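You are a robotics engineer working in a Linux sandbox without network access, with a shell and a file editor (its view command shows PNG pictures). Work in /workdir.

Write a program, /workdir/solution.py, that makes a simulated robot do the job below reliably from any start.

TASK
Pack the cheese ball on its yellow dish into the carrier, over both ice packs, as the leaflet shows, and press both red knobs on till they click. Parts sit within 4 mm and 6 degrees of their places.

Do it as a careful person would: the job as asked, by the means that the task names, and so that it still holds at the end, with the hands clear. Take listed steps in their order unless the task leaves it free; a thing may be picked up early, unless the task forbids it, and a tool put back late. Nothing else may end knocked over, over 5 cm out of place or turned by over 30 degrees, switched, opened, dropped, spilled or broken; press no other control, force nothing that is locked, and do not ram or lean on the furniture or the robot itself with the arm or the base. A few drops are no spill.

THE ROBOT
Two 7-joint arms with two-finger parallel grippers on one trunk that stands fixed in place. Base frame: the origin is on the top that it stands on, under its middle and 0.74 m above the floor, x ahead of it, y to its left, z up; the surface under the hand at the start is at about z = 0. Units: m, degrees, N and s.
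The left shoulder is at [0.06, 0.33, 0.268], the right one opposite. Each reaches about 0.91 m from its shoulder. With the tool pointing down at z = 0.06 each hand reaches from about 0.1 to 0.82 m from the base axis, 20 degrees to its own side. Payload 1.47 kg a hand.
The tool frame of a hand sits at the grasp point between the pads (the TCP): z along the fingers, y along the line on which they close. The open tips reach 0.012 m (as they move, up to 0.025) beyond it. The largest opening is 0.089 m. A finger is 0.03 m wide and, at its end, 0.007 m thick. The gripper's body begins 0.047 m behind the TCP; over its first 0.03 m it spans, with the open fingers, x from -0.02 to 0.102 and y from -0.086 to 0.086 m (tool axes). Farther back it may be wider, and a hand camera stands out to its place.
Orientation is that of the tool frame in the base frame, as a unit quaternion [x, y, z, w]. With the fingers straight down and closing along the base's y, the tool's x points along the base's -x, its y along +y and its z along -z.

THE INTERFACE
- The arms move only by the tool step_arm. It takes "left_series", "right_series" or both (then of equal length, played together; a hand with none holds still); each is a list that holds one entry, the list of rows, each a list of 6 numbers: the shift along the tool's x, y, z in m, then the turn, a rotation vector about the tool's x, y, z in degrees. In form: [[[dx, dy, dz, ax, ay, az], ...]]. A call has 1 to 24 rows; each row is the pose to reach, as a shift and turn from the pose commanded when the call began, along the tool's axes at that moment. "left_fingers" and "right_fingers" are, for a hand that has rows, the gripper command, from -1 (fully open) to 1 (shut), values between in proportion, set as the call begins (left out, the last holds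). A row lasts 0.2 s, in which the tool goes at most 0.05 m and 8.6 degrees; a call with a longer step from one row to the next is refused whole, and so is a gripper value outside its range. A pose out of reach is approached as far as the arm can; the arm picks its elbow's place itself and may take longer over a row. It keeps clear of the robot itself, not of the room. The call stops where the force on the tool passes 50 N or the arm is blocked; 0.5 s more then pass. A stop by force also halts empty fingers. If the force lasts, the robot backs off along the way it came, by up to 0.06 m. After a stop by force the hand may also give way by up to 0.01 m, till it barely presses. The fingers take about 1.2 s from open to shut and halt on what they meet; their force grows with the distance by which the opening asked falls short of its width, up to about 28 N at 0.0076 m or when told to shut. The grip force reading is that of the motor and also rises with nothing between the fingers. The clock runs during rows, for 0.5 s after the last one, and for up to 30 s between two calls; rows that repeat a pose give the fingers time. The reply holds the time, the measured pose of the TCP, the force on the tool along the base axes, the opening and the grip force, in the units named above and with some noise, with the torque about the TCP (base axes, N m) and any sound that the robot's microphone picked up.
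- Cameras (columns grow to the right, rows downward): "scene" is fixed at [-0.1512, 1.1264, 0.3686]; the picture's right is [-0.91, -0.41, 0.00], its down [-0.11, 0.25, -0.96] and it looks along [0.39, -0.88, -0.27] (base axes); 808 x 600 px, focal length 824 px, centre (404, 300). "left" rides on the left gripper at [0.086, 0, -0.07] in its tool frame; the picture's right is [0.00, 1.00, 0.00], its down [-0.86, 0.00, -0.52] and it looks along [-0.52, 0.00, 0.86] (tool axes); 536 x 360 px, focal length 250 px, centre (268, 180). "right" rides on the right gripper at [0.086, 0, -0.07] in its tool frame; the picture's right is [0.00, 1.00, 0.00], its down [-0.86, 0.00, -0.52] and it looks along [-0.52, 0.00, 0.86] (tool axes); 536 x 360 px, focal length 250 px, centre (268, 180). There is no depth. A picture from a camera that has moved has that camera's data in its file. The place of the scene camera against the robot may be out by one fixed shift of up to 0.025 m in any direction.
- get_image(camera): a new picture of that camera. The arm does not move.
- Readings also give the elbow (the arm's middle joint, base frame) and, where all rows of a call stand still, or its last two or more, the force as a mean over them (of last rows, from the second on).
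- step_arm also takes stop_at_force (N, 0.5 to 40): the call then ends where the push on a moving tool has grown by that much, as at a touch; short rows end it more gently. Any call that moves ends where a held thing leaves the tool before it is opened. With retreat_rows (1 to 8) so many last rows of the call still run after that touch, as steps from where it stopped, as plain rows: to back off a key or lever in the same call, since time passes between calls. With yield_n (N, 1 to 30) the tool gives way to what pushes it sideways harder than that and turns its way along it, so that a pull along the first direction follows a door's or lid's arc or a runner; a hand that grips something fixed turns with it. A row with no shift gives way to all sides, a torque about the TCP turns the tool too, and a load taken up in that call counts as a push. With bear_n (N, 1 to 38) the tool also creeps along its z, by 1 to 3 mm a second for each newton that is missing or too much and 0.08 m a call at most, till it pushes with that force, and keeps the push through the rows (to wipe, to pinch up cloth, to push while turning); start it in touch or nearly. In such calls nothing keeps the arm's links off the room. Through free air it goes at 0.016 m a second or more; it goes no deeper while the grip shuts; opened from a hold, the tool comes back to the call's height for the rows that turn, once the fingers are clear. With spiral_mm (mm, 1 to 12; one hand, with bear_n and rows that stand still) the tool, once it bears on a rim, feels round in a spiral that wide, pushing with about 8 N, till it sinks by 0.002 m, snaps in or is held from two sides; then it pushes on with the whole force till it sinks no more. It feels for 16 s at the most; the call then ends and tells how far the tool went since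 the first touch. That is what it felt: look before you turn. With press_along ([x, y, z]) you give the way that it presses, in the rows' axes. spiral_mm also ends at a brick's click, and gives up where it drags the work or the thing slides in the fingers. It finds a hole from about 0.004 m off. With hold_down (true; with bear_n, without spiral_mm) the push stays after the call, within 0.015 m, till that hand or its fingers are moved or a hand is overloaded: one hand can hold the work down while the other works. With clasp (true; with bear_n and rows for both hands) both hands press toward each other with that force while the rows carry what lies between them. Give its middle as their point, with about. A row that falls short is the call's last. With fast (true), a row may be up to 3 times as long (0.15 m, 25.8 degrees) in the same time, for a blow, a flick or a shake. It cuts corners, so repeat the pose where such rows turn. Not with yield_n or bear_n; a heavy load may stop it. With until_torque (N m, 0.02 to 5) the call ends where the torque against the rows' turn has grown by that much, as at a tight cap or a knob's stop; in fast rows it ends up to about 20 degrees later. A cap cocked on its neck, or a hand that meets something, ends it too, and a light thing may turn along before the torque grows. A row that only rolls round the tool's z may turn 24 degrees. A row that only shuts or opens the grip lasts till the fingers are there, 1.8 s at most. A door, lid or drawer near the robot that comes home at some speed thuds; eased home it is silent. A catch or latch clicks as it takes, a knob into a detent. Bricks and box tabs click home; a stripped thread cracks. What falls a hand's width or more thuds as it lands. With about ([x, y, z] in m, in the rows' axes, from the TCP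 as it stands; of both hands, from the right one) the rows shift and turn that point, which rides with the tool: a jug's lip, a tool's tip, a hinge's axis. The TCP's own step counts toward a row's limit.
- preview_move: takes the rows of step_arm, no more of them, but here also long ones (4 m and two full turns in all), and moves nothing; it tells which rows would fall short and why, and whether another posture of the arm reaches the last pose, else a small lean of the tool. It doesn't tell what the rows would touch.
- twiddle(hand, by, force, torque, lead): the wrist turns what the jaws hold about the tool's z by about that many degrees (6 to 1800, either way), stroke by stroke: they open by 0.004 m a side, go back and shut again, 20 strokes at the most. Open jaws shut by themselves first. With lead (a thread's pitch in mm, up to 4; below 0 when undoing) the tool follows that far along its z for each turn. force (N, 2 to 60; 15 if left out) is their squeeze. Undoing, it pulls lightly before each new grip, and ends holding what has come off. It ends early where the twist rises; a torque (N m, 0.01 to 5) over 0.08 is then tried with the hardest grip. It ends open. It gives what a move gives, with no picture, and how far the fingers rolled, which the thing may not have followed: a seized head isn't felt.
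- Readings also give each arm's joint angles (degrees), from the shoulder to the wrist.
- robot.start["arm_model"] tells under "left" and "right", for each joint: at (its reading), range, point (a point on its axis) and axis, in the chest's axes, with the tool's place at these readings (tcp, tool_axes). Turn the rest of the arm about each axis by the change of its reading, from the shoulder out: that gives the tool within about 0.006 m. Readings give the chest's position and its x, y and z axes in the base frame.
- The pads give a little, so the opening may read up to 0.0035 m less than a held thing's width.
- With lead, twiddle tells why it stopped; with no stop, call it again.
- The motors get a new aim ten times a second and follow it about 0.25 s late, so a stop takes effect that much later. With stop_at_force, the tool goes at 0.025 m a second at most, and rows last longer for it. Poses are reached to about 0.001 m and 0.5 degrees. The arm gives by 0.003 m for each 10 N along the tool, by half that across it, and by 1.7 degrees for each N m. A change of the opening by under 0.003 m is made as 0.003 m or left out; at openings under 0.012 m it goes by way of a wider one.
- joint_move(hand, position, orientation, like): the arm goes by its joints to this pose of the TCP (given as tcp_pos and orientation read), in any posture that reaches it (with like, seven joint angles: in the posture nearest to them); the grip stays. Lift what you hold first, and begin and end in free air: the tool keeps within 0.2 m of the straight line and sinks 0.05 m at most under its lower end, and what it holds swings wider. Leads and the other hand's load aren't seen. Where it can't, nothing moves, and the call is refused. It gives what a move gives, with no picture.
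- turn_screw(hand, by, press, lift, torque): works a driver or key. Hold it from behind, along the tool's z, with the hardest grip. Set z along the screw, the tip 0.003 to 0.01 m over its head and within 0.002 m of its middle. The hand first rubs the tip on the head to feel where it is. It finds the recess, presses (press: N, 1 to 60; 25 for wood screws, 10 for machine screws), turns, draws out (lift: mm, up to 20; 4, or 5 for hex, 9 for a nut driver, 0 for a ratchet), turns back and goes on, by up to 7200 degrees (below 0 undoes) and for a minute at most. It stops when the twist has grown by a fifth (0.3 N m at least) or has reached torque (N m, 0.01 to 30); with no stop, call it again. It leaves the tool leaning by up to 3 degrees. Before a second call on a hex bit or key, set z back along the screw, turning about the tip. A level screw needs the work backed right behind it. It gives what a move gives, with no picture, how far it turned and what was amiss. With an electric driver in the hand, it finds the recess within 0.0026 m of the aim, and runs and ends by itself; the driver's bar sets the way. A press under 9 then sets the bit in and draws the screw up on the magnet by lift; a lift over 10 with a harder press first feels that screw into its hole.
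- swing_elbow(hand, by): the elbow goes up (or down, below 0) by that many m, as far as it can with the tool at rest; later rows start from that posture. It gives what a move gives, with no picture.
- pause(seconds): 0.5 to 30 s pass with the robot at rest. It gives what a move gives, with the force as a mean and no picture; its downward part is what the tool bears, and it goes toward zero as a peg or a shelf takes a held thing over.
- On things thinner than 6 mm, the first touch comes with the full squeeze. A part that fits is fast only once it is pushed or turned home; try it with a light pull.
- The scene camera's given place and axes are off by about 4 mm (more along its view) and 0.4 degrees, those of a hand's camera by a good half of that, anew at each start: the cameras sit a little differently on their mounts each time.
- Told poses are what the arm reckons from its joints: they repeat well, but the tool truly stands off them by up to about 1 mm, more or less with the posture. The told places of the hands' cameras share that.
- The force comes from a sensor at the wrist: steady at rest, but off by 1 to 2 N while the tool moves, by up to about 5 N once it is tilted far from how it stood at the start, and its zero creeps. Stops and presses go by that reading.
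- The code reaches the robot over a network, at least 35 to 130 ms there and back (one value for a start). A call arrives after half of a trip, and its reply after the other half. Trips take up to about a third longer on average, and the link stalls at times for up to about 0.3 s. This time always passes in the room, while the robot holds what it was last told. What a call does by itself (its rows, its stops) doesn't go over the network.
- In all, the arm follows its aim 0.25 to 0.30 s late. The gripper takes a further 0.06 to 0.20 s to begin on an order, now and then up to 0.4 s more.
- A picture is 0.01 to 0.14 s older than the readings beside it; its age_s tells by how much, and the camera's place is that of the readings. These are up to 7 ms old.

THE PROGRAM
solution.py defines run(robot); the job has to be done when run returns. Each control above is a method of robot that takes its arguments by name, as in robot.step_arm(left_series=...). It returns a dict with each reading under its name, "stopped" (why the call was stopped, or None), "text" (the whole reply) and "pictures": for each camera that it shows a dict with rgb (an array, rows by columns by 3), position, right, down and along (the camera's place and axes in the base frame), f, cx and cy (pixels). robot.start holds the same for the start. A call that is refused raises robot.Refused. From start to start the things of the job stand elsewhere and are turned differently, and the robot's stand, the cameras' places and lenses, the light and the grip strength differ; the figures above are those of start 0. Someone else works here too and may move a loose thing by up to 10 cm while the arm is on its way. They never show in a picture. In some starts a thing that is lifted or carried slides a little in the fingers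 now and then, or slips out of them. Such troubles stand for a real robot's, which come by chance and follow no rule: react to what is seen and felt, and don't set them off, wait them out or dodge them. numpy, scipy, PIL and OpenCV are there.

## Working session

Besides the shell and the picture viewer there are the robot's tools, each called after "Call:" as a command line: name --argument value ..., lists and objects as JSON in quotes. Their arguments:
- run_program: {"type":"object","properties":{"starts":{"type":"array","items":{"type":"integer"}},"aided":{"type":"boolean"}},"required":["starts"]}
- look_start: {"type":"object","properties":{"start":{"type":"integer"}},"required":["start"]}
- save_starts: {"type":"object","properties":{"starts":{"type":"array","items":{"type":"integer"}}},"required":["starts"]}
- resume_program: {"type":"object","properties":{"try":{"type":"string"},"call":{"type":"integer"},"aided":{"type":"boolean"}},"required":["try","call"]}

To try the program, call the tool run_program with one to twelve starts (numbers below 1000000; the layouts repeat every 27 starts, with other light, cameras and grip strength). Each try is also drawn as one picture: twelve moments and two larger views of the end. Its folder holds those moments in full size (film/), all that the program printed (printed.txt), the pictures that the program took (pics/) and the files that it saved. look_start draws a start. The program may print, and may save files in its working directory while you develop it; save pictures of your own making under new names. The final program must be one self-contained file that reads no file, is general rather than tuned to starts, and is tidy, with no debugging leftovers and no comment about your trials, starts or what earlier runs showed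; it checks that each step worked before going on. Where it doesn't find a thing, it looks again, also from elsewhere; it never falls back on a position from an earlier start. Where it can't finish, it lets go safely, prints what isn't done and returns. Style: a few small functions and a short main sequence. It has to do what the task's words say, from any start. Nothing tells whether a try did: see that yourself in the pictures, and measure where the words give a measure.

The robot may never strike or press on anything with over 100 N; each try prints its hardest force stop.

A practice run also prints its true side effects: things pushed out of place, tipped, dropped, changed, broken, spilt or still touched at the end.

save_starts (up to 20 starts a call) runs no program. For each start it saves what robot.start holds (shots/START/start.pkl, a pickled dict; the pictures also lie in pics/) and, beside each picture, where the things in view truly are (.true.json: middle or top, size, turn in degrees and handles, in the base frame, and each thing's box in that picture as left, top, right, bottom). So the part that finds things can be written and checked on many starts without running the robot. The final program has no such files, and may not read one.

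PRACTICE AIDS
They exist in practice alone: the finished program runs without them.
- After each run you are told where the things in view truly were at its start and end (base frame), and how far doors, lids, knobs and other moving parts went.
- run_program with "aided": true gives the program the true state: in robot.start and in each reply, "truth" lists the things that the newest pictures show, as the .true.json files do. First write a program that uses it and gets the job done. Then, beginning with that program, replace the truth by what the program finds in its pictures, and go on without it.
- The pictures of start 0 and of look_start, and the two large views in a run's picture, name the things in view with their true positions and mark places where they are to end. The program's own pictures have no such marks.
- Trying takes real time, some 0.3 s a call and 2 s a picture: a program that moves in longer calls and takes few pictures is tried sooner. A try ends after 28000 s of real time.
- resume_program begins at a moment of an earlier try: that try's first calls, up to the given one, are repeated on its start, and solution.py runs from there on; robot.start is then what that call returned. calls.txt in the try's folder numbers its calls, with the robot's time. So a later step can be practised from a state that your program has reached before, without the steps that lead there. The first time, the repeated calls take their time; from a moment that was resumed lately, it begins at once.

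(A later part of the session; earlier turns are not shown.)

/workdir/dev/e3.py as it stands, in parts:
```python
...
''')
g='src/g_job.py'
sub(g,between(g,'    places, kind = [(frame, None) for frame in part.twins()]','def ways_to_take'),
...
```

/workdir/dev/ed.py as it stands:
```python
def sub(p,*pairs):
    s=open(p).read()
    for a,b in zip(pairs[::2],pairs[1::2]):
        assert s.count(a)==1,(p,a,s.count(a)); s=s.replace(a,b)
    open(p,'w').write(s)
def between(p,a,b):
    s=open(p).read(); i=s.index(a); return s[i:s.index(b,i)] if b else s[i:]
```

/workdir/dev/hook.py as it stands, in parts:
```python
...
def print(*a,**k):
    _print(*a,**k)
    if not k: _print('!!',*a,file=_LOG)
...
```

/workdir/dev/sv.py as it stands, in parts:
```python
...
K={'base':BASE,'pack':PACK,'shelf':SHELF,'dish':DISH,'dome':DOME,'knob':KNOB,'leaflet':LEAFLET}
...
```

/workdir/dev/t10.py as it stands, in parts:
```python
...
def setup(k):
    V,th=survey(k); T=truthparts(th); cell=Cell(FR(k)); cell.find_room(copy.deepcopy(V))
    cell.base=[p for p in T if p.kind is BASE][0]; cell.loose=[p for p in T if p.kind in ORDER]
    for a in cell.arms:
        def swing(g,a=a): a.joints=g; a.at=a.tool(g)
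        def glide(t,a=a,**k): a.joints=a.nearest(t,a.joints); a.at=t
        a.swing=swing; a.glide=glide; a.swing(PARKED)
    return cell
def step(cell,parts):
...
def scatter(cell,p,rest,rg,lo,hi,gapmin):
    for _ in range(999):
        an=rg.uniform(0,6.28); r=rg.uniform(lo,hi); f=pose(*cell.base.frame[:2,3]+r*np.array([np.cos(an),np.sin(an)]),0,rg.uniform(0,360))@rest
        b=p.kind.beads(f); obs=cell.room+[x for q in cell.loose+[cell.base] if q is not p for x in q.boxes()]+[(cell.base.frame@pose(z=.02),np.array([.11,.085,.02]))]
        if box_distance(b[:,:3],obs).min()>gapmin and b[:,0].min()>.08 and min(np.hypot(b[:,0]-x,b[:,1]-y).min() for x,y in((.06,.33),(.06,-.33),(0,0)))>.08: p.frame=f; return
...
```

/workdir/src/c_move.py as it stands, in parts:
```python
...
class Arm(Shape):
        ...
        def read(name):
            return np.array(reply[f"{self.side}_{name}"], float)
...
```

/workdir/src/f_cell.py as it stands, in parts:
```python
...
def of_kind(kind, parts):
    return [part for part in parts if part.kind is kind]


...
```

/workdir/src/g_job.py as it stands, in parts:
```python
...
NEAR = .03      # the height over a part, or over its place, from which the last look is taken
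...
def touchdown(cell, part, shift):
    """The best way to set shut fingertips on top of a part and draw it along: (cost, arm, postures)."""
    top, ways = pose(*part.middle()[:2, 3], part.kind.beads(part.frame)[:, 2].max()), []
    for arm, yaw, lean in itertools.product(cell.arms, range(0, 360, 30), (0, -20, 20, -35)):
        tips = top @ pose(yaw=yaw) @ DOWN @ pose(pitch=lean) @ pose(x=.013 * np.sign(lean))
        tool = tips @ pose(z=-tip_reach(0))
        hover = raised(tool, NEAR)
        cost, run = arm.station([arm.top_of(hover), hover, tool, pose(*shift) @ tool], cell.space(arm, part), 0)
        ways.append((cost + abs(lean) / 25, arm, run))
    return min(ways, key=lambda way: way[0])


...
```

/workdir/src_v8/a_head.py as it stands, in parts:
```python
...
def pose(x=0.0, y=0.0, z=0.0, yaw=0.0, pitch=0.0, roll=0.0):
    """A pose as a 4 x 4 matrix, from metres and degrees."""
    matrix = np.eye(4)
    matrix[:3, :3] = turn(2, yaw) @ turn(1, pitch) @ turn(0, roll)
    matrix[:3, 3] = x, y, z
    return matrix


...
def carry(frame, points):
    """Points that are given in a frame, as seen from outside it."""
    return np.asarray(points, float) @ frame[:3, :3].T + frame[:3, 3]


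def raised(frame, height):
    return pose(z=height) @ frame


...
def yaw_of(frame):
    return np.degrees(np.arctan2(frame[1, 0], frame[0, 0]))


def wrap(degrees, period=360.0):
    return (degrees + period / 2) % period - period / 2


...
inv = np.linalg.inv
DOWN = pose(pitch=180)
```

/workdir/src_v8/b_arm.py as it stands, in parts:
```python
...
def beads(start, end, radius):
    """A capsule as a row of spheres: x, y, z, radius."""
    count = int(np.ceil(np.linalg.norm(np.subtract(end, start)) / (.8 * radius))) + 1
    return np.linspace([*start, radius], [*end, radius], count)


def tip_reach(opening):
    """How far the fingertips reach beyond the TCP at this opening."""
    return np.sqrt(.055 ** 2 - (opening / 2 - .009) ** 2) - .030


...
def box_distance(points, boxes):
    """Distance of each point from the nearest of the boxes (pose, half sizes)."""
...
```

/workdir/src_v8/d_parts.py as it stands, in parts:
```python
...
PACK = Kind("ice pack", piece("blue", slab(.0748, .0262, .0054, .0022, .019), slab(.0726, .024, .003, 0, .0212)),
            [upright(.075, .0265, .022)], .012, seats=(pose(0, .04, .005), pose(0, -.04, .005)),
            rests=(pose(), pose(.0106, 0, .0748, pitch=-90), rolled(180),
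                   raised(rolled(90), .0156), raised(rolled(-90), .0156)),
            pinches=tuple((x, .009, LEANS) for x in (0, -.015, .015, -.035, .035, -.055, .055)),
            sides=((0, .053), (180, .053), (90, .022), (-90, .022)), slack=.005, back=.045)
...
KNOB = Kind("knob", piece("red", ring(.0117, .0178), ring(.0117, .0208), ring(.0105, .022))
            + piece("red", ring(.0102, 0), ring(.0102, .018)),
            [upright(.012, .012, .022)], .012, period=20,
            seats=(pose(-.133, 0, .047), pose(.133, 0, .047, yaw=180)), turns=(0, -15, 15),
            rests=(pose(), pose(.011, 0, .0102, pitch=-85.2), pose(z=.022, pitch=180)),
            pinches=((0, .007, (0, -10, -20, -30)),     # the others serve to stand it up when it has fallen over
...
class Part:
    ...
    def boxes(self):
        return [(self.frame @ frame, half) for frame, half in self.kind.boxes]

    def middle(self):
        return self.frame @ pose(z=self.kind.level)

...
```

```bash
cd /workdir && cat dev/drop.py; cat > dev/t16.py <<'E'
exec(open('dev/t10.py').read().rsplit("if __name__",1)[0])
kind=K[sys.argv[1]]
for k in range(27):
    t0=time.time(); cell=setup(k); rg=np.random.default_rng([k,int(sys.argv[2])]); out=[]
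    while len(of_kind(kind,cell.todo))>1 or cell.todo[0].kind is not kind:
        s=cell.todo[0]; cell.todo.remove(s); cell.packed.append(s); cell.loose.remove(of_kind(s.kind,cell.loose)[0])
    p=of_kind(kind,cell.loose)[0]; r=int(rg.choice([0,0,0,2,3])) if kind is PACK else int(rg.choice([0,1,1,1,2]))
    for _ in range(999):
        scatter(cell,p,kind.rests[r],rg,.09,.2,.001)
        if box_distance(kind.beads(p.frame)[:,:3],cell.base.boxes()).min()<.012 and (kind is KNOB or abs(wrap(yaw_of(inv(cell.base.frame)@p.frame),90))<15): break
    l=inv(cell.base.frame)@p.frame; out.append(f'rest{r} at {l[0,3]:.3f},{l[1,3]:.3f},{yaw_of(l):.0f}')
    try:
        while p in cell.loose and len(out)<8: out.append(step(cell,[p]))
        if p in cell.loose: out.append('!!! loop')
    except Trouble as e: out.append('!!! '+str(e))
    print(k,' '.join(out),f'{time.time()-t0:.0f}s',flush=True)
E
timeout 560 python dev/t16.py pack 0 > /tmp/a.txt 2>&1 & timeout 560 python dev/t16.py knob 0 > /tmp/b.txt 2>&1; wait; cut -c1-170 /tmp/a.txt /tmp/b.txt
```

```text
# ---- dev: self-made drops
_RG=np.random.default_rng(); _LEFT=dict(_DROPS); _due=[None]
_pick=pick
def pick(cell,t):
    _pick(cell,t); k=t.part.kind.name; _due[0]=None
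    if _LEFT.get(k,0)>0 and t.goal.seat is not None and _RG.random()<.8: _due[0]=int(_RG.integers(1,6))
def _drop(arm):
    k=arm.held.kind; _LEFT[k.name]-=1; _due[0]=None; log('  DROP',k.name,arm.at[:3,3])
    a=_RG.uniform(0,6.28); m=_RG.uniform(10,45) if k is KNOB else _RG.uniform(0,8); row=np.r_[0,0,0,m*np.cos(a),m*np.sin(a),0]
    if arm.at[2,3]>.16: arm.step(np.linspace(0*row,row,8)[1:])
    o={f'{arm.side}_series':[np.zeros((2,6)).tolist()]}
    arm.robot.step_arm(**o,**{f'{arm.side}_fingers':-1.0}); arm.note(arm.robot.step_arm(**o,**{f'{arm.side}_fingers':1.0}))
_tt=Arm.turn_to
def _tt2(self,j,splits=2):
    r=_tt(self,j,splits)
    if self.held and _due[0]:
        _due[0]-=1
        if _due[0]==0: _drop(self)
    return r
Arm.turn_to=_tt2
_seat=seat
def seat(cell,arm,goal):
    if _due[0]: _drop(arm)
    return _seat(cell,arm,goal)
0 rest3 at 0.157,0.094,-13 pack>T90:l0/6.2 pack>T0:l-20/3.4 pack:l-0/0.4 18s
1 rest0 at 0.130,-0.140,-14 pack:l-0/1.4 3s
2 rest3 at -0.158,0.050,87 pack>T90:r0/7.6 pack>T0:l-30/4.5 pack:r-0/3.1 59s
3 rest3 at 0.165,-0.068,99 pack>T90:r0/4.7 pack>T0:r-30/2.5 pack:r-0/0.1 14s
4 rest2 at 0.139,-0.095,81 pack>T90:l-30/3.9 pack>T0:l40/3.7 pack:l-0/0.7 17s
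5 rest2 at -0.151,-0.122,-92 pack>T90:r-30/3.1 pack>T0:l-30/2.5 pack:l-0/0.3 15s
6 rest0 at 0.125,-0.149,-100 pack:r-0/0.4 1s
7 rest3 at -0.168,-0.071,97 pack>T90:l0/4.2 pack>T0:l-30/2.8 pack:l-0/0.1 18s
8 rest2 at -0.139,-0.015,-89 !!! no plan, no drag 10s
9 rest0 at 0.082,-0.117,12 pack:r10/4.3 14s
10 rest2 at 0.089,-0.119,-174 pack>T180:r0/4.0 pack>T90:l-30/2.7 pack>T0:l-30/3.4 pack:r-0/0.1 29s
11 rest0 at -0.032,0.171,-93 pack:r-0/0.8 1s
12 rest2 at -0.193,-0.014,1 pack>T90:l-30/3.0 pack>T0:l-30/2.6 pack:r-0/0.2 14s
13 rest3 at 0.158,-0.023,-96 pack>T90:r0/6.0 pack>T0:l40/4.0 pack:l-0/0.2 21s
14 rest0 at 0.143,0.005,94 !!! no plan, no drag 20s
15 rest3 at -0.124,0.073,-103 pack>T90:l0/5.9 pack>T0:l-20/5.2 pack:r-0/0.1 22s
16 rest0 at -0.018,-0.171,-101 pack:r-0/0.1 0s
17 rest2 at -0.159,-0.012,-103 pack>T90:r-40/5.2 pack>T0:l-30/4.5 pack:l-0/1.4 30s
18 rest3 at 0.179,-0.038,-80 pack>T90:l0/3.4 pack>T0:r-20/2.6 pack:r-0/0.9 22s
19 rest0 at 0.100,-0.166,-81 pack:l-0/0.1 0s
20 rest3 at -0.078,0.092,-178 DRAG:l0/0.7 pack>T90:l0/4.9 pack>T0:l-20/7.3 pack:r-0/0.1 32s
21 rest0 at 0.153,-0.086,99 pack:r-10/4.5 10s
22 rest2 at 0.067,0.173,100 pack>T90:r-40/4.5 pack>T0:r20/4.7 pack:r-0/0.1 31s
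23 rest0 at -0.015,0.171,78 pack:r-0/0.1 0s
24 rest0 at -0.042,-0.126,8 pack:r20/6.0 13s
25 rest0 at -0.051,-0.131,9 pack:r-0/3.9 15s
26 rest3 at -0.001,-0.123,176 pack>T90:r0/6.6 pack>T0:l-30/2.5 pack:r-0/0.1 17s
0 rest2 at -0.130,0.007,56 !!! no plan, no drag 4s
1 rest1 at 0.020,0.115,80 !!! no plan, no drag 6s
2 rest2 at 0.084,0.107,-141 knob>T85:r30/9.7 knob>T0:r-30/1.5 knob:l-10/0.9 16s
3 rest2 at -0.094,0.101,91 !!! no plan, no drag 3s
4 rest1 at -0.133,-0.026,-103 !!! no plan, no drag 5s
5 rest1 at -0.087,-0.113,-29 knob>T85:r0/10.5 knob>T0:l-30/1.8 knob:r-10/0.9 20s
6 rest1 at 0.151,-0.036,-122 !!! no plan, no drag 4s
7 rest2 at 0.012,0.113,-34 !!! no plan, no drag 4s
8 rest1 at -0.149,-0.007,-55 !!! no plan, no drag 6s
9 rest1 at -0.143,-0.026,7 knob>T0:l-30/3.9 knob:l-20/0.9 8s
10 rest1 at 0.011,-0.110,-26 knob>T85:l0/11.4 knob>T0:r-30/1.6 knob:r-10/0.9 13s
11 rest0 at 0.000,-0.105,95 knob:l-20/3.6 9s
12 rest1 at 0.027,0.109,155 !!! no plan, no drag 6s
13 rest2 at 0.133,0.071,-54 DRAG:r20/3.0 knob>T85:r30/7.7 knob>T0:l-30/4.0 knob:l-10/1.4 19s
14 rest0 at 0.106,-0.107,-2 knob>T0:l-20/2.4 knob:r-10/0.9 22s
15 rest2 at -0.131,-0.011,-62 !!! no plan, no drag 4s
16 rest1 at 0.174,-0.011,21 !!! no plan, no drag 6s
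17 rest1 at -0.128,0.087,-143 knob>T85:l0/10.4 knob>T0:r-30/2.7 knob:r-10/0.9 18s
18 rest2 at -0.079,0.105,98 !!! no plan, no drag 4s
19 rest1 at 0.062,0.112,106 !!! no plan, no drag 5s
20 rest2 at -0.023,-0.101,99 knob>T85:l30/9.9 knob>T0:r-30/4.7 knob:r-10/0.9 11s
21 rest1 at -0.033,-0.099,14 knob>T85:l0/10.6 knob>T0:l-30/1.6 knob:r-10/0.9 17s
22 rest1 at 0.050,-0.090,106 !!! no plan, no drag 6s
23 rest0 at 0.133,0.007,-108 !!! no plan, no drag 16s
24 rest1 at 0.136,-0.012,73 !!! no plan, no drag 7s
25 rest1 at 0.116,-0.088,122 DRAG:r35/3.8 knob>T85:l90/4.9 knob>T0:l-30/4.6 knob:r-10/0.9 20s
26 rest2 at -0.122,0.089,-34 knob>T85:r30/8.7 knob>T0:l-30/2.3 knob:r-10/0.9 11s
```

```bash
cd /workdir && python - <<'E'
import sys; sys.path.insert(0,'dev')
from ed import *
old=between('src/g_job.py','    top, ways = pose(*part.middle()','        hover = raised(tool, NEAR)')
sub('src/g_job.py',old,'''    top, ways = part.kind.beads(part.frame)[:, 2].max(), []
    spots = (0, -.045, .045) if part.kind is PACK else (0,)
    for arm, x, yaw, lean in itertools.product(cell.arms, spots, range(0, 360, 30), (0, -25, 25, -40, 40)):
        tips = pose(*carry(part.middle(), (x, 0, 0))[:2], top, yaw_of(cell.base.frame) + yaw)
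        tool = tips @ DOWN @ pose(roll=lean) @ pose(z=-tip_reach(0))
''','ways.append((cost + abs(lean) / 25, arm, run))','ways.append((cost + abs(lean) / 25 + 25 * abs(x), arm, run))')
E
sed -i 's/^for k in range(27):/for k in map(int,sys.argv[3:]) if sys.argv[3:] else range(27):/' dev/t16.py
timeout 560 python dev/t16.py pack 0 8 14 20 > /tmp/a.txt 2>&1 & timeout 560 python dev/t16.py knob 0 0 1 3 4 6 7 8 12 13 15 16 18 19 22 23 24 25 > /tmp/b.txt 2>&1; wait; cut -c1-170 /tmp/a.txt /tmp/b.txt
```

```text
8 rest2 at -0.139,-0.015,-89 DRAG:l0/2.0 pack>T90:r-30/3.8 pack>T0:l-30/2.5 pack:r-0/0.2 33s
14 rest0 at 0.143,0.005,94 DRAG:r0/2.2 pack:r-0/2.5 33s
20 rest3 at -0.078,0.092,-178 DRAG:l0/0.6 pack>T90:l0/4.9 pack>T0:l-20/7.3 pack:r-0/0.1 36s
0 rest2 at -0.130,0.007,56 !!! no plan, no drag 4s
1 rest1 at 0.020,0.115,80 !!! no plan, no drag 6s
3 rest2 at -0.094,0.101,91 !!! no plan, no drag 3s
4 rest1 at -0.133,-0.026,-103 !!! no plan, no drag 5s
6 rest1 at 0.151,-0.036,-122 DRAG:r25/3.0 knob>T85:r90/6.8 knob>T0:r-30/1.6 knob:r-10/0.9 20s
7 rest2 at 0.012,0.113,-34 !!! no plan, no drag 4s
8 rest1 at -0.149,-0.007,-55 DRAG:l40/4.7 knob>T0:l-30/1.6 knob:r-10/0.9 12s
12 rest1 at 0.027,0.109,155 !!! no plan, no drag 6s
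13 rest2 at 0.133,0.071,-54 DRAG:r25/2.2 knob>T85:r30/7.7 knob>T0:l-30/4.0 knob:l-10/1.4 19s
15 rest2 at -0.131,-0.011,-62 !!! no plan, no drag 4s
16 rest1 at 0.174,-0.011,21 DRAG:l25/2.8 knob>T85:l90/4.4 knob>T0:r-30/5.7 knob:l-20/0.9 32s
18 rest2 at -0.079,0.105,98 DRAG:l25/2.6 knob>T85:l30/9.7 knob>T0:l-30/2.5 knob:r-10/0.9 17s
19 rest1 at 0.062,0.112,106 !!! no plan, no drag 6s
22 rest1 at 0.050,-0.090,106 DRAG:r25/2.5 knob>T85:r90/5.3 knob>T0:r-30/4.8 knob:r-10/1.1 39s
23 rest0 at 0.133,0.007,-108 !!! no plan, no drag 15s
24 rest1 at 0.136,-0.012,73 !!! no plan, no drag 7s
25 rest1 at 0.116,-0.088,122 DRAG:l25/2.3 knob>T85:l90/4.9 knob>T0:l-30/4.6 knob:r-10/0.9 20s
```

```bash
cd /workdir && cat dev/mk.sh && bash dev/mk.sh && wc -l solution.py && awk 'length>115' solution.py | head; diff <(cat sol_v8.txt) solution.py | head -200
```

```text
#!/bin/bash
# mk.sh [dev [drops-dict]]
cd /workdir; if [ "$1" = dev ]; then cat src/[a-g]_*.py dev/hook.py > solution.py; else cat src/[a-g]_*.py > solution.py; fi
if [ -n "$2" ]; then echo "_DROPS=$2" >> solution.py; cat dev/drop.py >> solution.py; fi
python -m py_compile solution.py && wc -l solution.py
1583 solution.py
1583 solution.py
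355,357c355,358
<     def bear(self, force, rows=10, **options):
<         """Presses straight down with this force."""
<         self.step(np.zeros((rows, 6)), bear_n=force, press_along=(-self.at[2, :3]).tolist(), **options)
---
>     def bear(self, force, rows=10, shift=(0, 0, 0), **options):
>         """Presses straight down with this force, on the spot or along a level shift."""
>         series = np.linspace(0, np.r_[np.dot(shift, self.at[:3, :3]), 0, 0, 0], rows)
>         self.step(series, bear_n=force, press_along=(-self.at[2, :3]).tolist(), **options)
961a963
> FEET = box((-9, .15), (-9, 9), (-1, 1))     # the strip of the table on which the robot stands
1143a1146,1154
>     def way_out(self, part):
>         """The level shift that takes a part farthest into the open without brushing anything."""
>         obstacles, points = self.space(self.arms[0], part)["solid"] + [FEET], part.kind.beads(part.frame)[:, :3]
> 
>         def room(shift):
>             rooms = box_distance(points + np.linspace(0, shift, 7)[:, None], obstacles).min(1)
>             return rooms[-1] - 10 * max(0, min(rooms[0], .005) - rooms.min())
>         return max(ring(.06, 0), key=room)
> 
1146c1157
<         obstacles = self.space(self.arms[0])["solid"] + [box((-9, .15), (-9, 9), (-1, 1))]
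---
>         obstacles = self.space(self.arms[0])["solid"] + [FEET]
1257c1268
<     """The next transfer of one of these parts: to a seat, or else by way of the table."""
---
>     """The next transfer of one of these parts, to a seat or else by way of the table, or None."""
1267,1268d1277
<     if not transfer:
<         raise Trouble(f"the {kind.name} cannot be brought to its place")
1271a1281,1293
> def touchdown(cell, part, shift):
>     """The best way to set shut fingertips on top of a part and draw it along: (cost, arm, postures)."""
>     top, ways = part.kind.beads(part.frame)[:, 2].max(), []
>     spots = (0, -.045, .045) if part.kind is PACK else (0,)
>     for arm, x, yaw, lean in itertools.product(cell.arms, spots, range(0, 360, 30), (0, -25, 25, -40, 40)):
>         tips = pose(*carry(part.middle(), (x, 0, 0))[:2], top, yaw_of(cell.base.frame) + yaw)
>         tool = tips @ DOWN @ pose(roll=lean) @ pose(z=-tip_reach(0))
>         hover = raised(tool, NEAR)
>         cost, run = arm.station([arm.top_of(hover), hover, tool, pose(*shift) @ tool], cell.space(arm, part), 0)
>         ways.append((cost + abs(lean) / 25 + 25 * abs(x), arm, run))
>     return min(ways, key=lambda way: way[0])
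> 
> 
1361a1384,1395
> def drag(cell, part):
>     """Draws a part that the fingers cannot get round into the open, if they can get on top of it."""
>     shift = cell.way_out(part)
>     cost, arm, postures = touchdown(cell, part, shift)
>     if cost < np.inf:
>         arm.set_fingers(0)
>         arm.travel(postures[:2], cell.space(arm, part))
>         if arm.glide(raised(arm.tool(postures[2]), -.005), stride=.002, stop_at_force=4):
>             arm.bear(8, 20, shift)
>         arm.glide(raised(arm.at, NEAR))
> 
> 
1370a1405,1406
>         if not transfer:
>             break
1478c1514,1518
<     transfer = plan(cell, parts, by_table)
---
>     transfer, first = plan(cell, parts, by_table), parts[0]
>     if not transfer:
>         if first.kind in (PACK, KNOB) and not (first.held or first.lies_over(cell.base)):
>             drag(cell, first)
>         raise Trouble(f"the {first.kind.name} could not be taken to its place as it lay")
```

```bash
cd /workdir && sed -n 1,420p solution.py
```

```text
"""Packs the cheese ball carrier in the leaflet's order: two ice packs, shelf, dish, dome and two knobs.

Each part takes one round: the hand cameras survey the table, an arm and a hold are chosen, the part is
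taken up by sight, lowered into its seat by sight and feel, and checked there. Parts are found by fitting
their outlines to the edges in the pictures. After a mishap the round starts afresh with a closer look.
"""
import copy
import heapq
import itertools
from dataclasses import dataclass, replace

import cv2
import numpy as np
from scipy.ndimage import maximum_filter1d
from scipy.spatial.transform import Rotation


class Trouble(Exception):
    """A step did not work out."""


# ---------------------------------------------------------------- poses

def turn(axis, degrees):
    """Rotation matrices about a coordinate axis, for any array of angles."""
    angle = np.radians(degrees)
    i, j = (axis + 1) % 3, (axis + 2) % 3
    matrix = np.zeros(np.shape(angle) + (3, 3))
    matrix[..., axis, axis] = 1
    matrix[..., i, i] = matrix[..., j, j] = np.cos(angle)
    matrix[..., j, i] = np.sin(angle)
    matrix[..., i, j] = -np.sin(angle)
    return matrix


def pose(x=0.0, y=0.0, z=0.0, yaw=0.0, pitch=0.0, roll=0.0):
    """A pose as a 4 x 4 matrix, from metres and degrees."""
    matrix = np.eye(4)
    matrix[:3, :3] = turn(2, yaw) @ turn(1, pitch) @ turn(0, roll)
    matrix[:3, 3] = x, y, z
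    return matrix


def nudge(step):
    """The pose for a shift (m) and a rotation vector (rad)."""
    matrix = pose(*step[:3])
    matrix[:3, :3] = Rotation.from_rotvec(step[3:]).as_matrix()
    return matrix


def carry(frame, points):
    """Points that are given in a frame, as seen from outside it."""
    return np.asarray(points, float) @ frame[:3, :3].T + frame[:3, 3]


def raised(frame, height):
    return pose(z=height) @ frame


def tilt_of(frame):
    return np.degrees(np.arccos(np.clip(frame[2, 2], -1, 1)))


def yaw_of(frame):
    return np.degrees(np.arctan2(frame[1, 0], frame[0, 0]))


def wrap(degrees, period=360.0):
    return (degrees + period / 2) % period - period / 2


def apart(a, b):
    """The distance between two poses as seen from above."""
    return np.hypot(*(a - b)[:2, 3])


def gap(a, b):
    """Distance (m) and angle (degrees) between two poses."""
    angle = Rotation.from_matrix(a[:3, :3].T @ b[:3, :3]).magnitude()
    return np.linalg.norm(a[:3, 3] - b[:3, 3]), np.degrees(angle)


inv = np.linalg.inv
DOWN = pose(pitch=180)


# ---------------------------------------------------------------- the arm's shape

# The right arm's chain; the left arm is its mirror image.
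LINKS = np.array([[0, 0, 0], [0, 0, 0], [0, 0, 0], [.0525, 0, .293], [-.0775, 0, .3425],
                  [0, 0, 0], [-.076, 0, .247]])
# The joints are kept within these angles, where the arm is not twisted round itself.
LOW = np.array([-130, -75, -110, 23, -85, 2, -175])
HIGH = np.array([140, 90, 110, 181, 85, 170, 175])
PARKED = np.array([80, 8, -80, 50, 0, 128, 0.0])
WIDE_OPEN = .089
# How far the links from the upper arm to the hand may stand off the posture that was asked for.
SWAY = (.005, .02, .02, .01, .005, 0)
# Capsules round the links: joint frame, one end, other end, radius.
HULL = [(0, (0, 0, -.25), (0, 0, 0), .047), (0, (0, 0, 0), (0, .09, 0), .05),
        (1, (0, .09, 0), (0, .085, .11), .048), (1, (0, .085, .11), (0, 0, .12), .048),
        (2, (0, 0, .12), (0, 0, .2), .048), (2, (0, 0, .2), (.0525, 0, .293), .046),
        (2, (.0525, 0, .293), (.0525, -.08, .293), .046),
        (3, (0, -.08, 0), (-.0775, -.07, .08), .042), (3, (-.0775, -.07, .08), (-.0775, 0, .09), .042),
        (3, (-.0775, 0, .09), (-.0775, 0, .19), .042),
        (4, (0, 0, -.15), (0, -.06, -.07), .033), (4, (0, -.06, -.07), (0, -.06, 0), .035),
        (5, (0, -.04, 0), (0, .025, 0), .041), (5, (0, 0, 0), (-.076, 0, 0), .041),
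        (5, (-.076, 0, 0), (-.076, 0, .09), .041),
        (6, (0, -.015, -.125), (0, .015, -.125), .039), (6, (0, -.025, -.092), (0, .025, -.092), .03),
        (6, (0, -.043, -.17), (0, .043, -.17), .012), (6, (-.02, 0, -.1), (-.035, 0, -.1), .026),
        (6, (.04, 0, -.105), (.086, 0, -.07), .012), (6, (.087, -.004, -.07), (.087, .004, -.07), .019)]


def beads(start, end, radius):
    """A capsule as a row of spheres: x, y, z, radius."""
    count = int(np.ceil(np.linalg.norm(np.subtract(end, start)) / (.8 * radius))) + 1
    return np.linspace([*start, radius], [*end, radius], count)


def tip_reach(opening):
    """How far the fingertips reach beyond the TCP at this opening."""
    return np.sqrt(.055 ** 2 - (opening / 2 - .009) ** 2) - .030


def chain(joints):
    """Origins and axes of the seven joint frames, seen from the shoulder; the last is the tool."""
    place, axes, frames = np.zeros(joints.shape[:-1] + (3,)), np.eye(3), []
    for j, link in enumerate(LINKS):
        place = place + axes @ link
        axes = axes @ turn(1 if j % 2 else 2, joints[..., j] + 180 * (j == 6))
        frames.append((place, axes))
    return frames


def in_range(joints):
    return np.all((joints > LOW + 4) & (joints < HIGH - 4), axis=-1)


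def solve(tool, rolls):
    """The postures with these angles of the last joint that give a tool pose, seen from the shoulder."""
    rolls = np.asarray(rolls, float)
    hand = tool[:3, :3] @ turn(2, -rolls - 180)
    wrist = tool[:3, 3] - hand @ LINKS[6]
    upper, fore = LINKS[3], LINKS[4]
    bend = (np.sum(wrist ** 2, 1) - upper @ upper - fore @ fore) / (
        2 * np.linalg.norm(upper) * np.linalg.norm(fore))
    found = []
    with np.errstate(invalid="ignore"):
        q4 = np.degrees(np.arccos(bend) + np.arctan(upper[0] / upper[2]) - np.arctan(fore[0] / fore[2]))
        in_fore = turn(1, -q4) @ upper + fore
        in_hand = np.einsum("nij,ni->nj", hand, wrist)
        swing = np.arccos(in_fore[:, 2] / np.hypot(in_hand[:, 0], in_hand[:, 2]))
    for sign in (1, -1):
        q6 = np.degrees(sign * swing - np.arctan2(in_hand[:, 0], in_hand[:, 2]))
        bent = np.einsum("nij,nj->ni", turn(1, q6), in_hand)
        q5 = np.degrees(np.arctan2(0, in_fore[:, 0]) - np.arctan2(bent[:, 1], bent[:, 0]))
        m = hand @ turn(1, -q6) @ turn(2, -q5) @ turn(1, -q4)
        q1, q3 = np.degrees([np.arctan2(m[:, 1, 2], m[:, 0, 2]), np.arctan2(m[:, 2, 1], -m[:, 2, 0])])
        q2 = np.degrees(np.arccos(np.clip(m[:, 2, 2], -1, 1)))
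        found += [[q1, q2, q3, q4, q5, q6, rolls], [q1 + 180, -q2, q3 + 180, q4, q5, q6, rolls]]
    joints = wrap(np.transpose(found, (2, 0, 1))).reshape(-1, 7)
    return joints[in_range(joints)]


def track(joints, tool):
    """Where postures end when the tool goes straight to a pose, moving the joints least; NaN if it can't."""
    for share in (1 / 4, 1 / 3, 1 / 2, 1, 1, 1):
        places, axes = (np.stack(each, 1) for each in zip(*chain(joints)))
        spins = np.where(np.arange(7)[:, None] % 2, axes[..., 1], axes[..., 2])
        slopes = np.concatenate([np.cross(spins, places[:, -1:] - places), spins], 2)
        twist = np.cross(axes[:, -1], tool[:3, :3], axis=-2).sum(2) / 2
        miss = np.c_[share * (tool[:3, 3] - places[:, -1]), twist]
        pull = np.linalg.solve(np.swapaxes(slopes, 1, 2) @ slopes + 1e-6 * np.eye(6), miss[..., None])
        joints = joints + np.degrees(slopes @ pull)[..., 0]
    return np.where((in_range(joints) & (np.linalg.norm(miss, axis=1) < .001))[:, None], joints, np.nan)


def strain(joints):
    """How awkward postures are: twisted, nearly stretched or folded, or close to a joint's end."""
    room = np.minimum(joints - LOW, HIGH - joints)
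    return (np.sum(np.maximum(0, 1 - room / 25) ** 2, -1) + np.maximum(0, 1 - (joints[..., 3] - 23) / 30) ** 2
            + np.sum((joints[..., [0, 2, 4]] / [250, 130, 180]) ** 2, -1))


def box_distance(points, boxes):
    """Distance of each point from the nearest of the boxes (pose, half sizes)."""
    nearest = np.full(points.shape[:-1], np.inf)
    for frame, half in boxes:
        out = np.abs((points - frame[:3, 3]) @ frame[:3, :3]) - half
        inside = np.minimum(out.max(-1), 0)
        nearest = np.minimum(nearest, np.sqrt(np.sum(np.maximum(out, 0) ** 2, -1)) + inside)
    return nearest


def sphere_distance(a, b):
    """Least distance between two sets of spheres [..., n, 4] and [..., m, 4]."""
    pa, pb = a[..., :3], np.swapaxes(b[..., :3], -1, -2)
    square = np.sum(pa ** 2, -1)[..., None] + np.sum(pb ** 2, -2)[..., None, :] - 2 * pa @ pb
    return (np.sqrt(np.maximum(square, 0)) - a[..., 3:] - b[..., None, :, 3]).min((-1, -2))


class Shape:
    """Kinematics and collision spheres of one arm."""

    def __init__(self, side, shoulder):
        self.mirror = np.diag([1.0, 1.0 if side == "right" else -1.0, 1.0, 1.0])
        self.root = pose(*shoulder) @ self.mirror
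        self.hull = [np.vstack([beads(*c[1:]) for c in HULL if c[0] == j]) for j in range(7)]

    def tool(self, joints):
        """The tool's pose in the room for a posture."""
        frame = np.eye(4)
        frame[:3, 3], frame[:3, :3] = chain(joints)[-1]
        return self.root @ frame @ self.mirror

    def local(self, tool):
        """A tool pose as seen from the shoulder."""
        return inv(self.root) @ tool @ self.mirror

    def nearest(self, tool, like):
        """The posture for a tool pose that is closest to a given one, or None."""
        joints = solve(self.local(tool), like[6] + np.arange(-40, 41, 2))
        return min(joints, key=lambda posture: np.linalg.norm(posture - like), default=None)

    def spheres(self, joints, opening=WIDE_OPEN, load=()):
        """Spheres in the room for each joint frame, and last for the fingers and their load."""
        side, tip = opening / 2, tip_reach(opening)
        knuckles = beads((0, -side - .022, -.067), (0, side + .022, -.067), .02)
        fingers = [beads((x, s * (side + .001), tip - .008), (x, s * (side + .012), -.04), .008)
                   for x in (-.008, .008) for s in (1, -1)]
        local = [*self.hull[:6], np.vstack([self.hull[6], knuckles]),
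                 np.vstack([*fingers, np.reshape(load, (-1, 4))]) @ self.mirror]
        frames = chain(joints)
        groups = []
        for (place, axes), balls in zip(frames + frames[-1:], local):
            centres = carry(self.root, place[..., None, :] + balls[:, :3] @ np.swapaxes(axes, -1, -2))
            radii = np.broadcast_to(balls[:, 3:], centres.shape[:-1] + (1,))
            groups.append(np.concatenate([centres, radii], -1))
        return groups

    def clearance(self, joints, space, opening=WIDE_OPEN, load=()):
        """Least distance of the arm in these postures [n, 7] from itself and its surroundings."""
        groups = self.spheres(joints, opening, load)
        limb, hand = np.concatenate(groups[1:7], 1), groups[7]
        sway = np.concatenate([np.full(group.shape[1], SWAY[j]) for j, group in enumerate(groups[1:7])])
        limb_gap = box_distance(limb[..., :3], space["solid"] + space["work"]) - limb[..., 3] - sway
        hand_gap = box_distance(hand[..., :3], space["solid"]) - hand[..., 3]
        return np.min([limb_gap.min(1), hand_gap.min(1),
                       sphere_distance(np.concatenate(groups[1:], 1), space["robot"]),
                       sphere_distance(np.concatenate(groups[4:], 1), np.concatenate(groups[:3], 1)),
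                       sphere_distance(np.concatenate(groups[6:], 1), np.concatenate(groups[3:5], 1))], 0)


# ---------------------------------------------------------------- moving

CRUISE = .175       # the hand and its load cross the table above this height
ROLLS = np.arange(-170, 171, 5.0)


def shortest(nodes, passable, verdicts):
    """The shortest chain of nodes from the first to the second; links are tested only when needed."""
    def length(i, j):
        return np.linalg.norm(nodes[i] - nodes[j])
    queue, done = [(0.0, 0.0, [0])], set()
    while queue:
        _, cost, path = heapq.heappop(queue)
        link, last = tuple(path[-2:]), path[-1]
        if last in done:
            continue
        if len(link) == 2 and link not in verdicts:
            verdicts[link] = passable(nodes[link[0]], nodes[last])
        if not verdicts.get(link, True):
            continue
        if last == 1:
            return [nodes[i] for i in path]
        done.add(last)
        for other in set(range(len(nodes))) - done:
            total = cost + length(last, other) + 20
            heapq.heappush(queue, (total + length(other, 1), total, path + [other]))
    return None


def rows_through(start, targets, stride):
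    """The rows for step_arm that lead straight through these poses and rest at the last."""
    ways = [inv(start) @ target for target in (start, *targets)]
    marks = [np.r_[way[:3, 3], Rotation.from_matrix(way[:3, :3]).as_rotvec(degrees=True)] for way in ways]
    lengths = np.linalg.norm(np.diff(marks, axis=0) / ([stride] * 3 + [4] * 3), axis=1)
    counts = (lengths / max(1, lengths.sum() / (23 - len(targets)))).astype(int) + 1
    rows = [row for a, b, count in zip(marks, marks[1:], counts) for row in np.linspace(a, b, count + 1)[1:]]
    return rows + rows[-1:]


class Arm(Shape):
    """One arm: its latest readings, its plans and its moves."""

    def __init__(self, robot, side):
        chest = robot.start["chest position"]
        super().__init__(side, np.add(chest, robot.start["arm_model"][side]["point"][0]))
        self.robot, self.side, self.heard = robot, side, ""
        self.shunned = np.zeros((0, 7))         # postures that could not be reached
        self.held, self.width = None, 0.0       # the part in the fingers, and how wide it is there
        self.gripped = self.mount = None        # its pose and the camera's when it was gripped
        self.note(robot.start)

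    def note(self, reply):
        """Takes in the readings, notices if the held part is gone, and tells why the call was stopped."""
        def read(name):
            return np.array(reply[f"{self.side}_{name}"], float)
        self.at = pose(*read("tcp_pos"))
        self.at[:3, :3] = Rotation.from_quat(read("orientation")).as_matrix()
        self.joints, self.opening = read("joint angles"), float(read("gripper_width"))
        self.heard += str(reply.get("heard", ""))
        if self.held and self.opening < self.width - .004:
            raise Trouble(f"the {self.let_go(self.width).kind.name} slipped out of the fingers")
        return reply.get("stopped")

    def let_go(self, opening):
        """Opens the fingers; the part that they held is taken to stay where it is."""
        part, self.held = self.held, None
        part.frame, part.held = self.at @ part.frame, False
        self.set_fingers(opening)
        return part

    @property
    def load(self):
        return self.held.kind.beads(self.held.frame) if self.held else ()

    def look(self):
        self.note(self.robot.pause(seconds=.5))
        return View(self.robot.get_image(camera=self.side)["pictures"][self.side], self)

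    def step(self, rows, opening=None, **options):
        options[f"{self.side}_series"] = [np.asarray(rows, float).tolist()]
        if opening is not None:
            options[f"{self.side}_fingers"] = float(np.clip(1 - 2 * opening / WIDE_OPEN, -1, 1))
        try:
            return self.note(self.robot.step_arm(**options))
        except self.robot.Refused as refusal:
            raise Trouble(f"the {self.side} arm refused a move: {refusal}") from None

    def glide(self, *targets, stride=.012, **options):
        """Goes straight through these poses and tells whether a touch has ended that; goes back if blocked."""
        start = self.at
        stopped = self.step(rows_through(start, targets, stride), **options)
        if "blocked" in str(stopped):
            self.shun(self.joints)
            self.step(rows_through(self.at, [start], stride))
            raise Trouble(f"the {self.side} arm was blocked")
        return bool(stopped)

    def set_fingers(self, opening):
        if self.step(np.zeros((2, 6)), opening):        # a jolt halts the fingers
            self.step(np.zeros((2, 6)), opening)

    def bear(self, force, rows=10, shift=(0, 0, 0), **options):
        """Presses straight down with this force, on the spot or along a level shift."""
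        series = np.linspace(0, np.r_[np.dot(shift, self.at[:3, :3]), 0, 0, 0], rows)
        self.step(series, bear_n=force, press_along=(-self.at[2, :3]).tolist(), **options)

    def top_of(self, tool, load=()):
        """The pose above this one from which the hand can cross the table."""
        balls = np.vstack([[0, 0, .02, .015], np.reshape(load, (-1, 4))])
        rise = CRUISE - np.min(carry(tool, balls[:, :3])[:, 2] - balls[:, 3])
        if rise < .005:
            return tool
        top = raised(tool, rise)
        out = carry(top, (0, 0, -.247)) - self.root[:3, 3]
        reach = np.hypot(*out[:2])
        limit = .076 + np.sqrt(max(.625 ** 2 - out[2] ** 2, 0))
        top[:2, 3] -= out[:2] / reach * max(0, reach - limit)
        return top

    def station(self, tools, space, opening=WIDE_OPEN, load=()):
        """The best run of postures down through poses that lie one below the other: (cost, postures)."""
        runs = solve(self.local(tools[0]), ROLLS)[:, None]
        for tool in tools[1:]:
            runs = np.concatenate([runs, track(runs[:, -1], self.local(tool))[:, None]], 1)
            runs = runs[~np.isnan(runs).any((1, 2))]
        if not len(runs):
            return np.inf, None
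        runs = runs[np.argsort(strain(runs).max(1))[:40]]
        clear = self.clearance(runs.reshape(-1, 7), space, opening, load).reshape(len(runs), -1).min(1)
        cost = strain(runs).max(1) + 3 * np.maximum(0, 1 - clear / .035) ** 2
        cost[(clear < .003) | self.shuns(runs, 25).any(1)] = np.inf
        return cost.min(), runs[cost.argmin()]

    def shun(self, joints):
        self.shunned = np.vstack([self.shunned, joints])

    def shuns(self, joints, reach):
        """Whether each of these postures lies within so many degrees of one that could not be reached."""
        return np.any(np.abs(joints[..., None, :] - self.shunned).max(-1) < reach, -1)

    def waypoint(self, like, level, dice):
        """A random high posture near a given one; a held part stays as level as it is in the pose level."""
        like = like + dice.normal(0, 15, 7)
        tool = self.tool(like)
        place = pose(*tool[:2, 3], dice.uniform(.2, np.clip(tool[2, 3] + .1, .3, .6)), yaw_of(tool))
        tilt = pose(yaw=-yaw_of(level)) @ level if self.held else pose(roll=180)
        place[:3, :3] = place[:3, :3] @ tilt[:3, :3]
        return self.nearest(place, like)

    def steady(self, line, ends, rise):
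        """Whether a held part stays about as level and as low along a line of postures as at the way's ends."""
        def worst(postures):
            place, axes = chain(postures)[-1]
            upward = axes[:, 2] @ (self.mirror @ self.held.frame)[:3, 2]
            return np.array([np.degrees(np.arccos(np.clip(upward.min(), -1, 1))), place[:, 2].max()])
        return not self.held or np.all(worst(line) <= worst(ends) + (35, rise))

    def route(self, start, goal, space):
        """Postures that lead from one high posture to another, by way of random ones where needed."""
        space = dict(space, solid=space["solid"] + [box((-9, 9), (-9, 9), (-1, CRUISE - .045))])
        ends, load, level = np.array([start, goal]), self.load, self.tool(start)
        tight = self.clearance(ends, space, self.opening, load) - .004

        def passable(a, b):
            line = np.linspace(a, b, int(np.abs(b - a).max() / 3) + 2)
            away = np.abs(line[:, None] - ends).max(2)
            needed = np.minimum(np.min(tight + margin / 40 * away, 1), margin)
```

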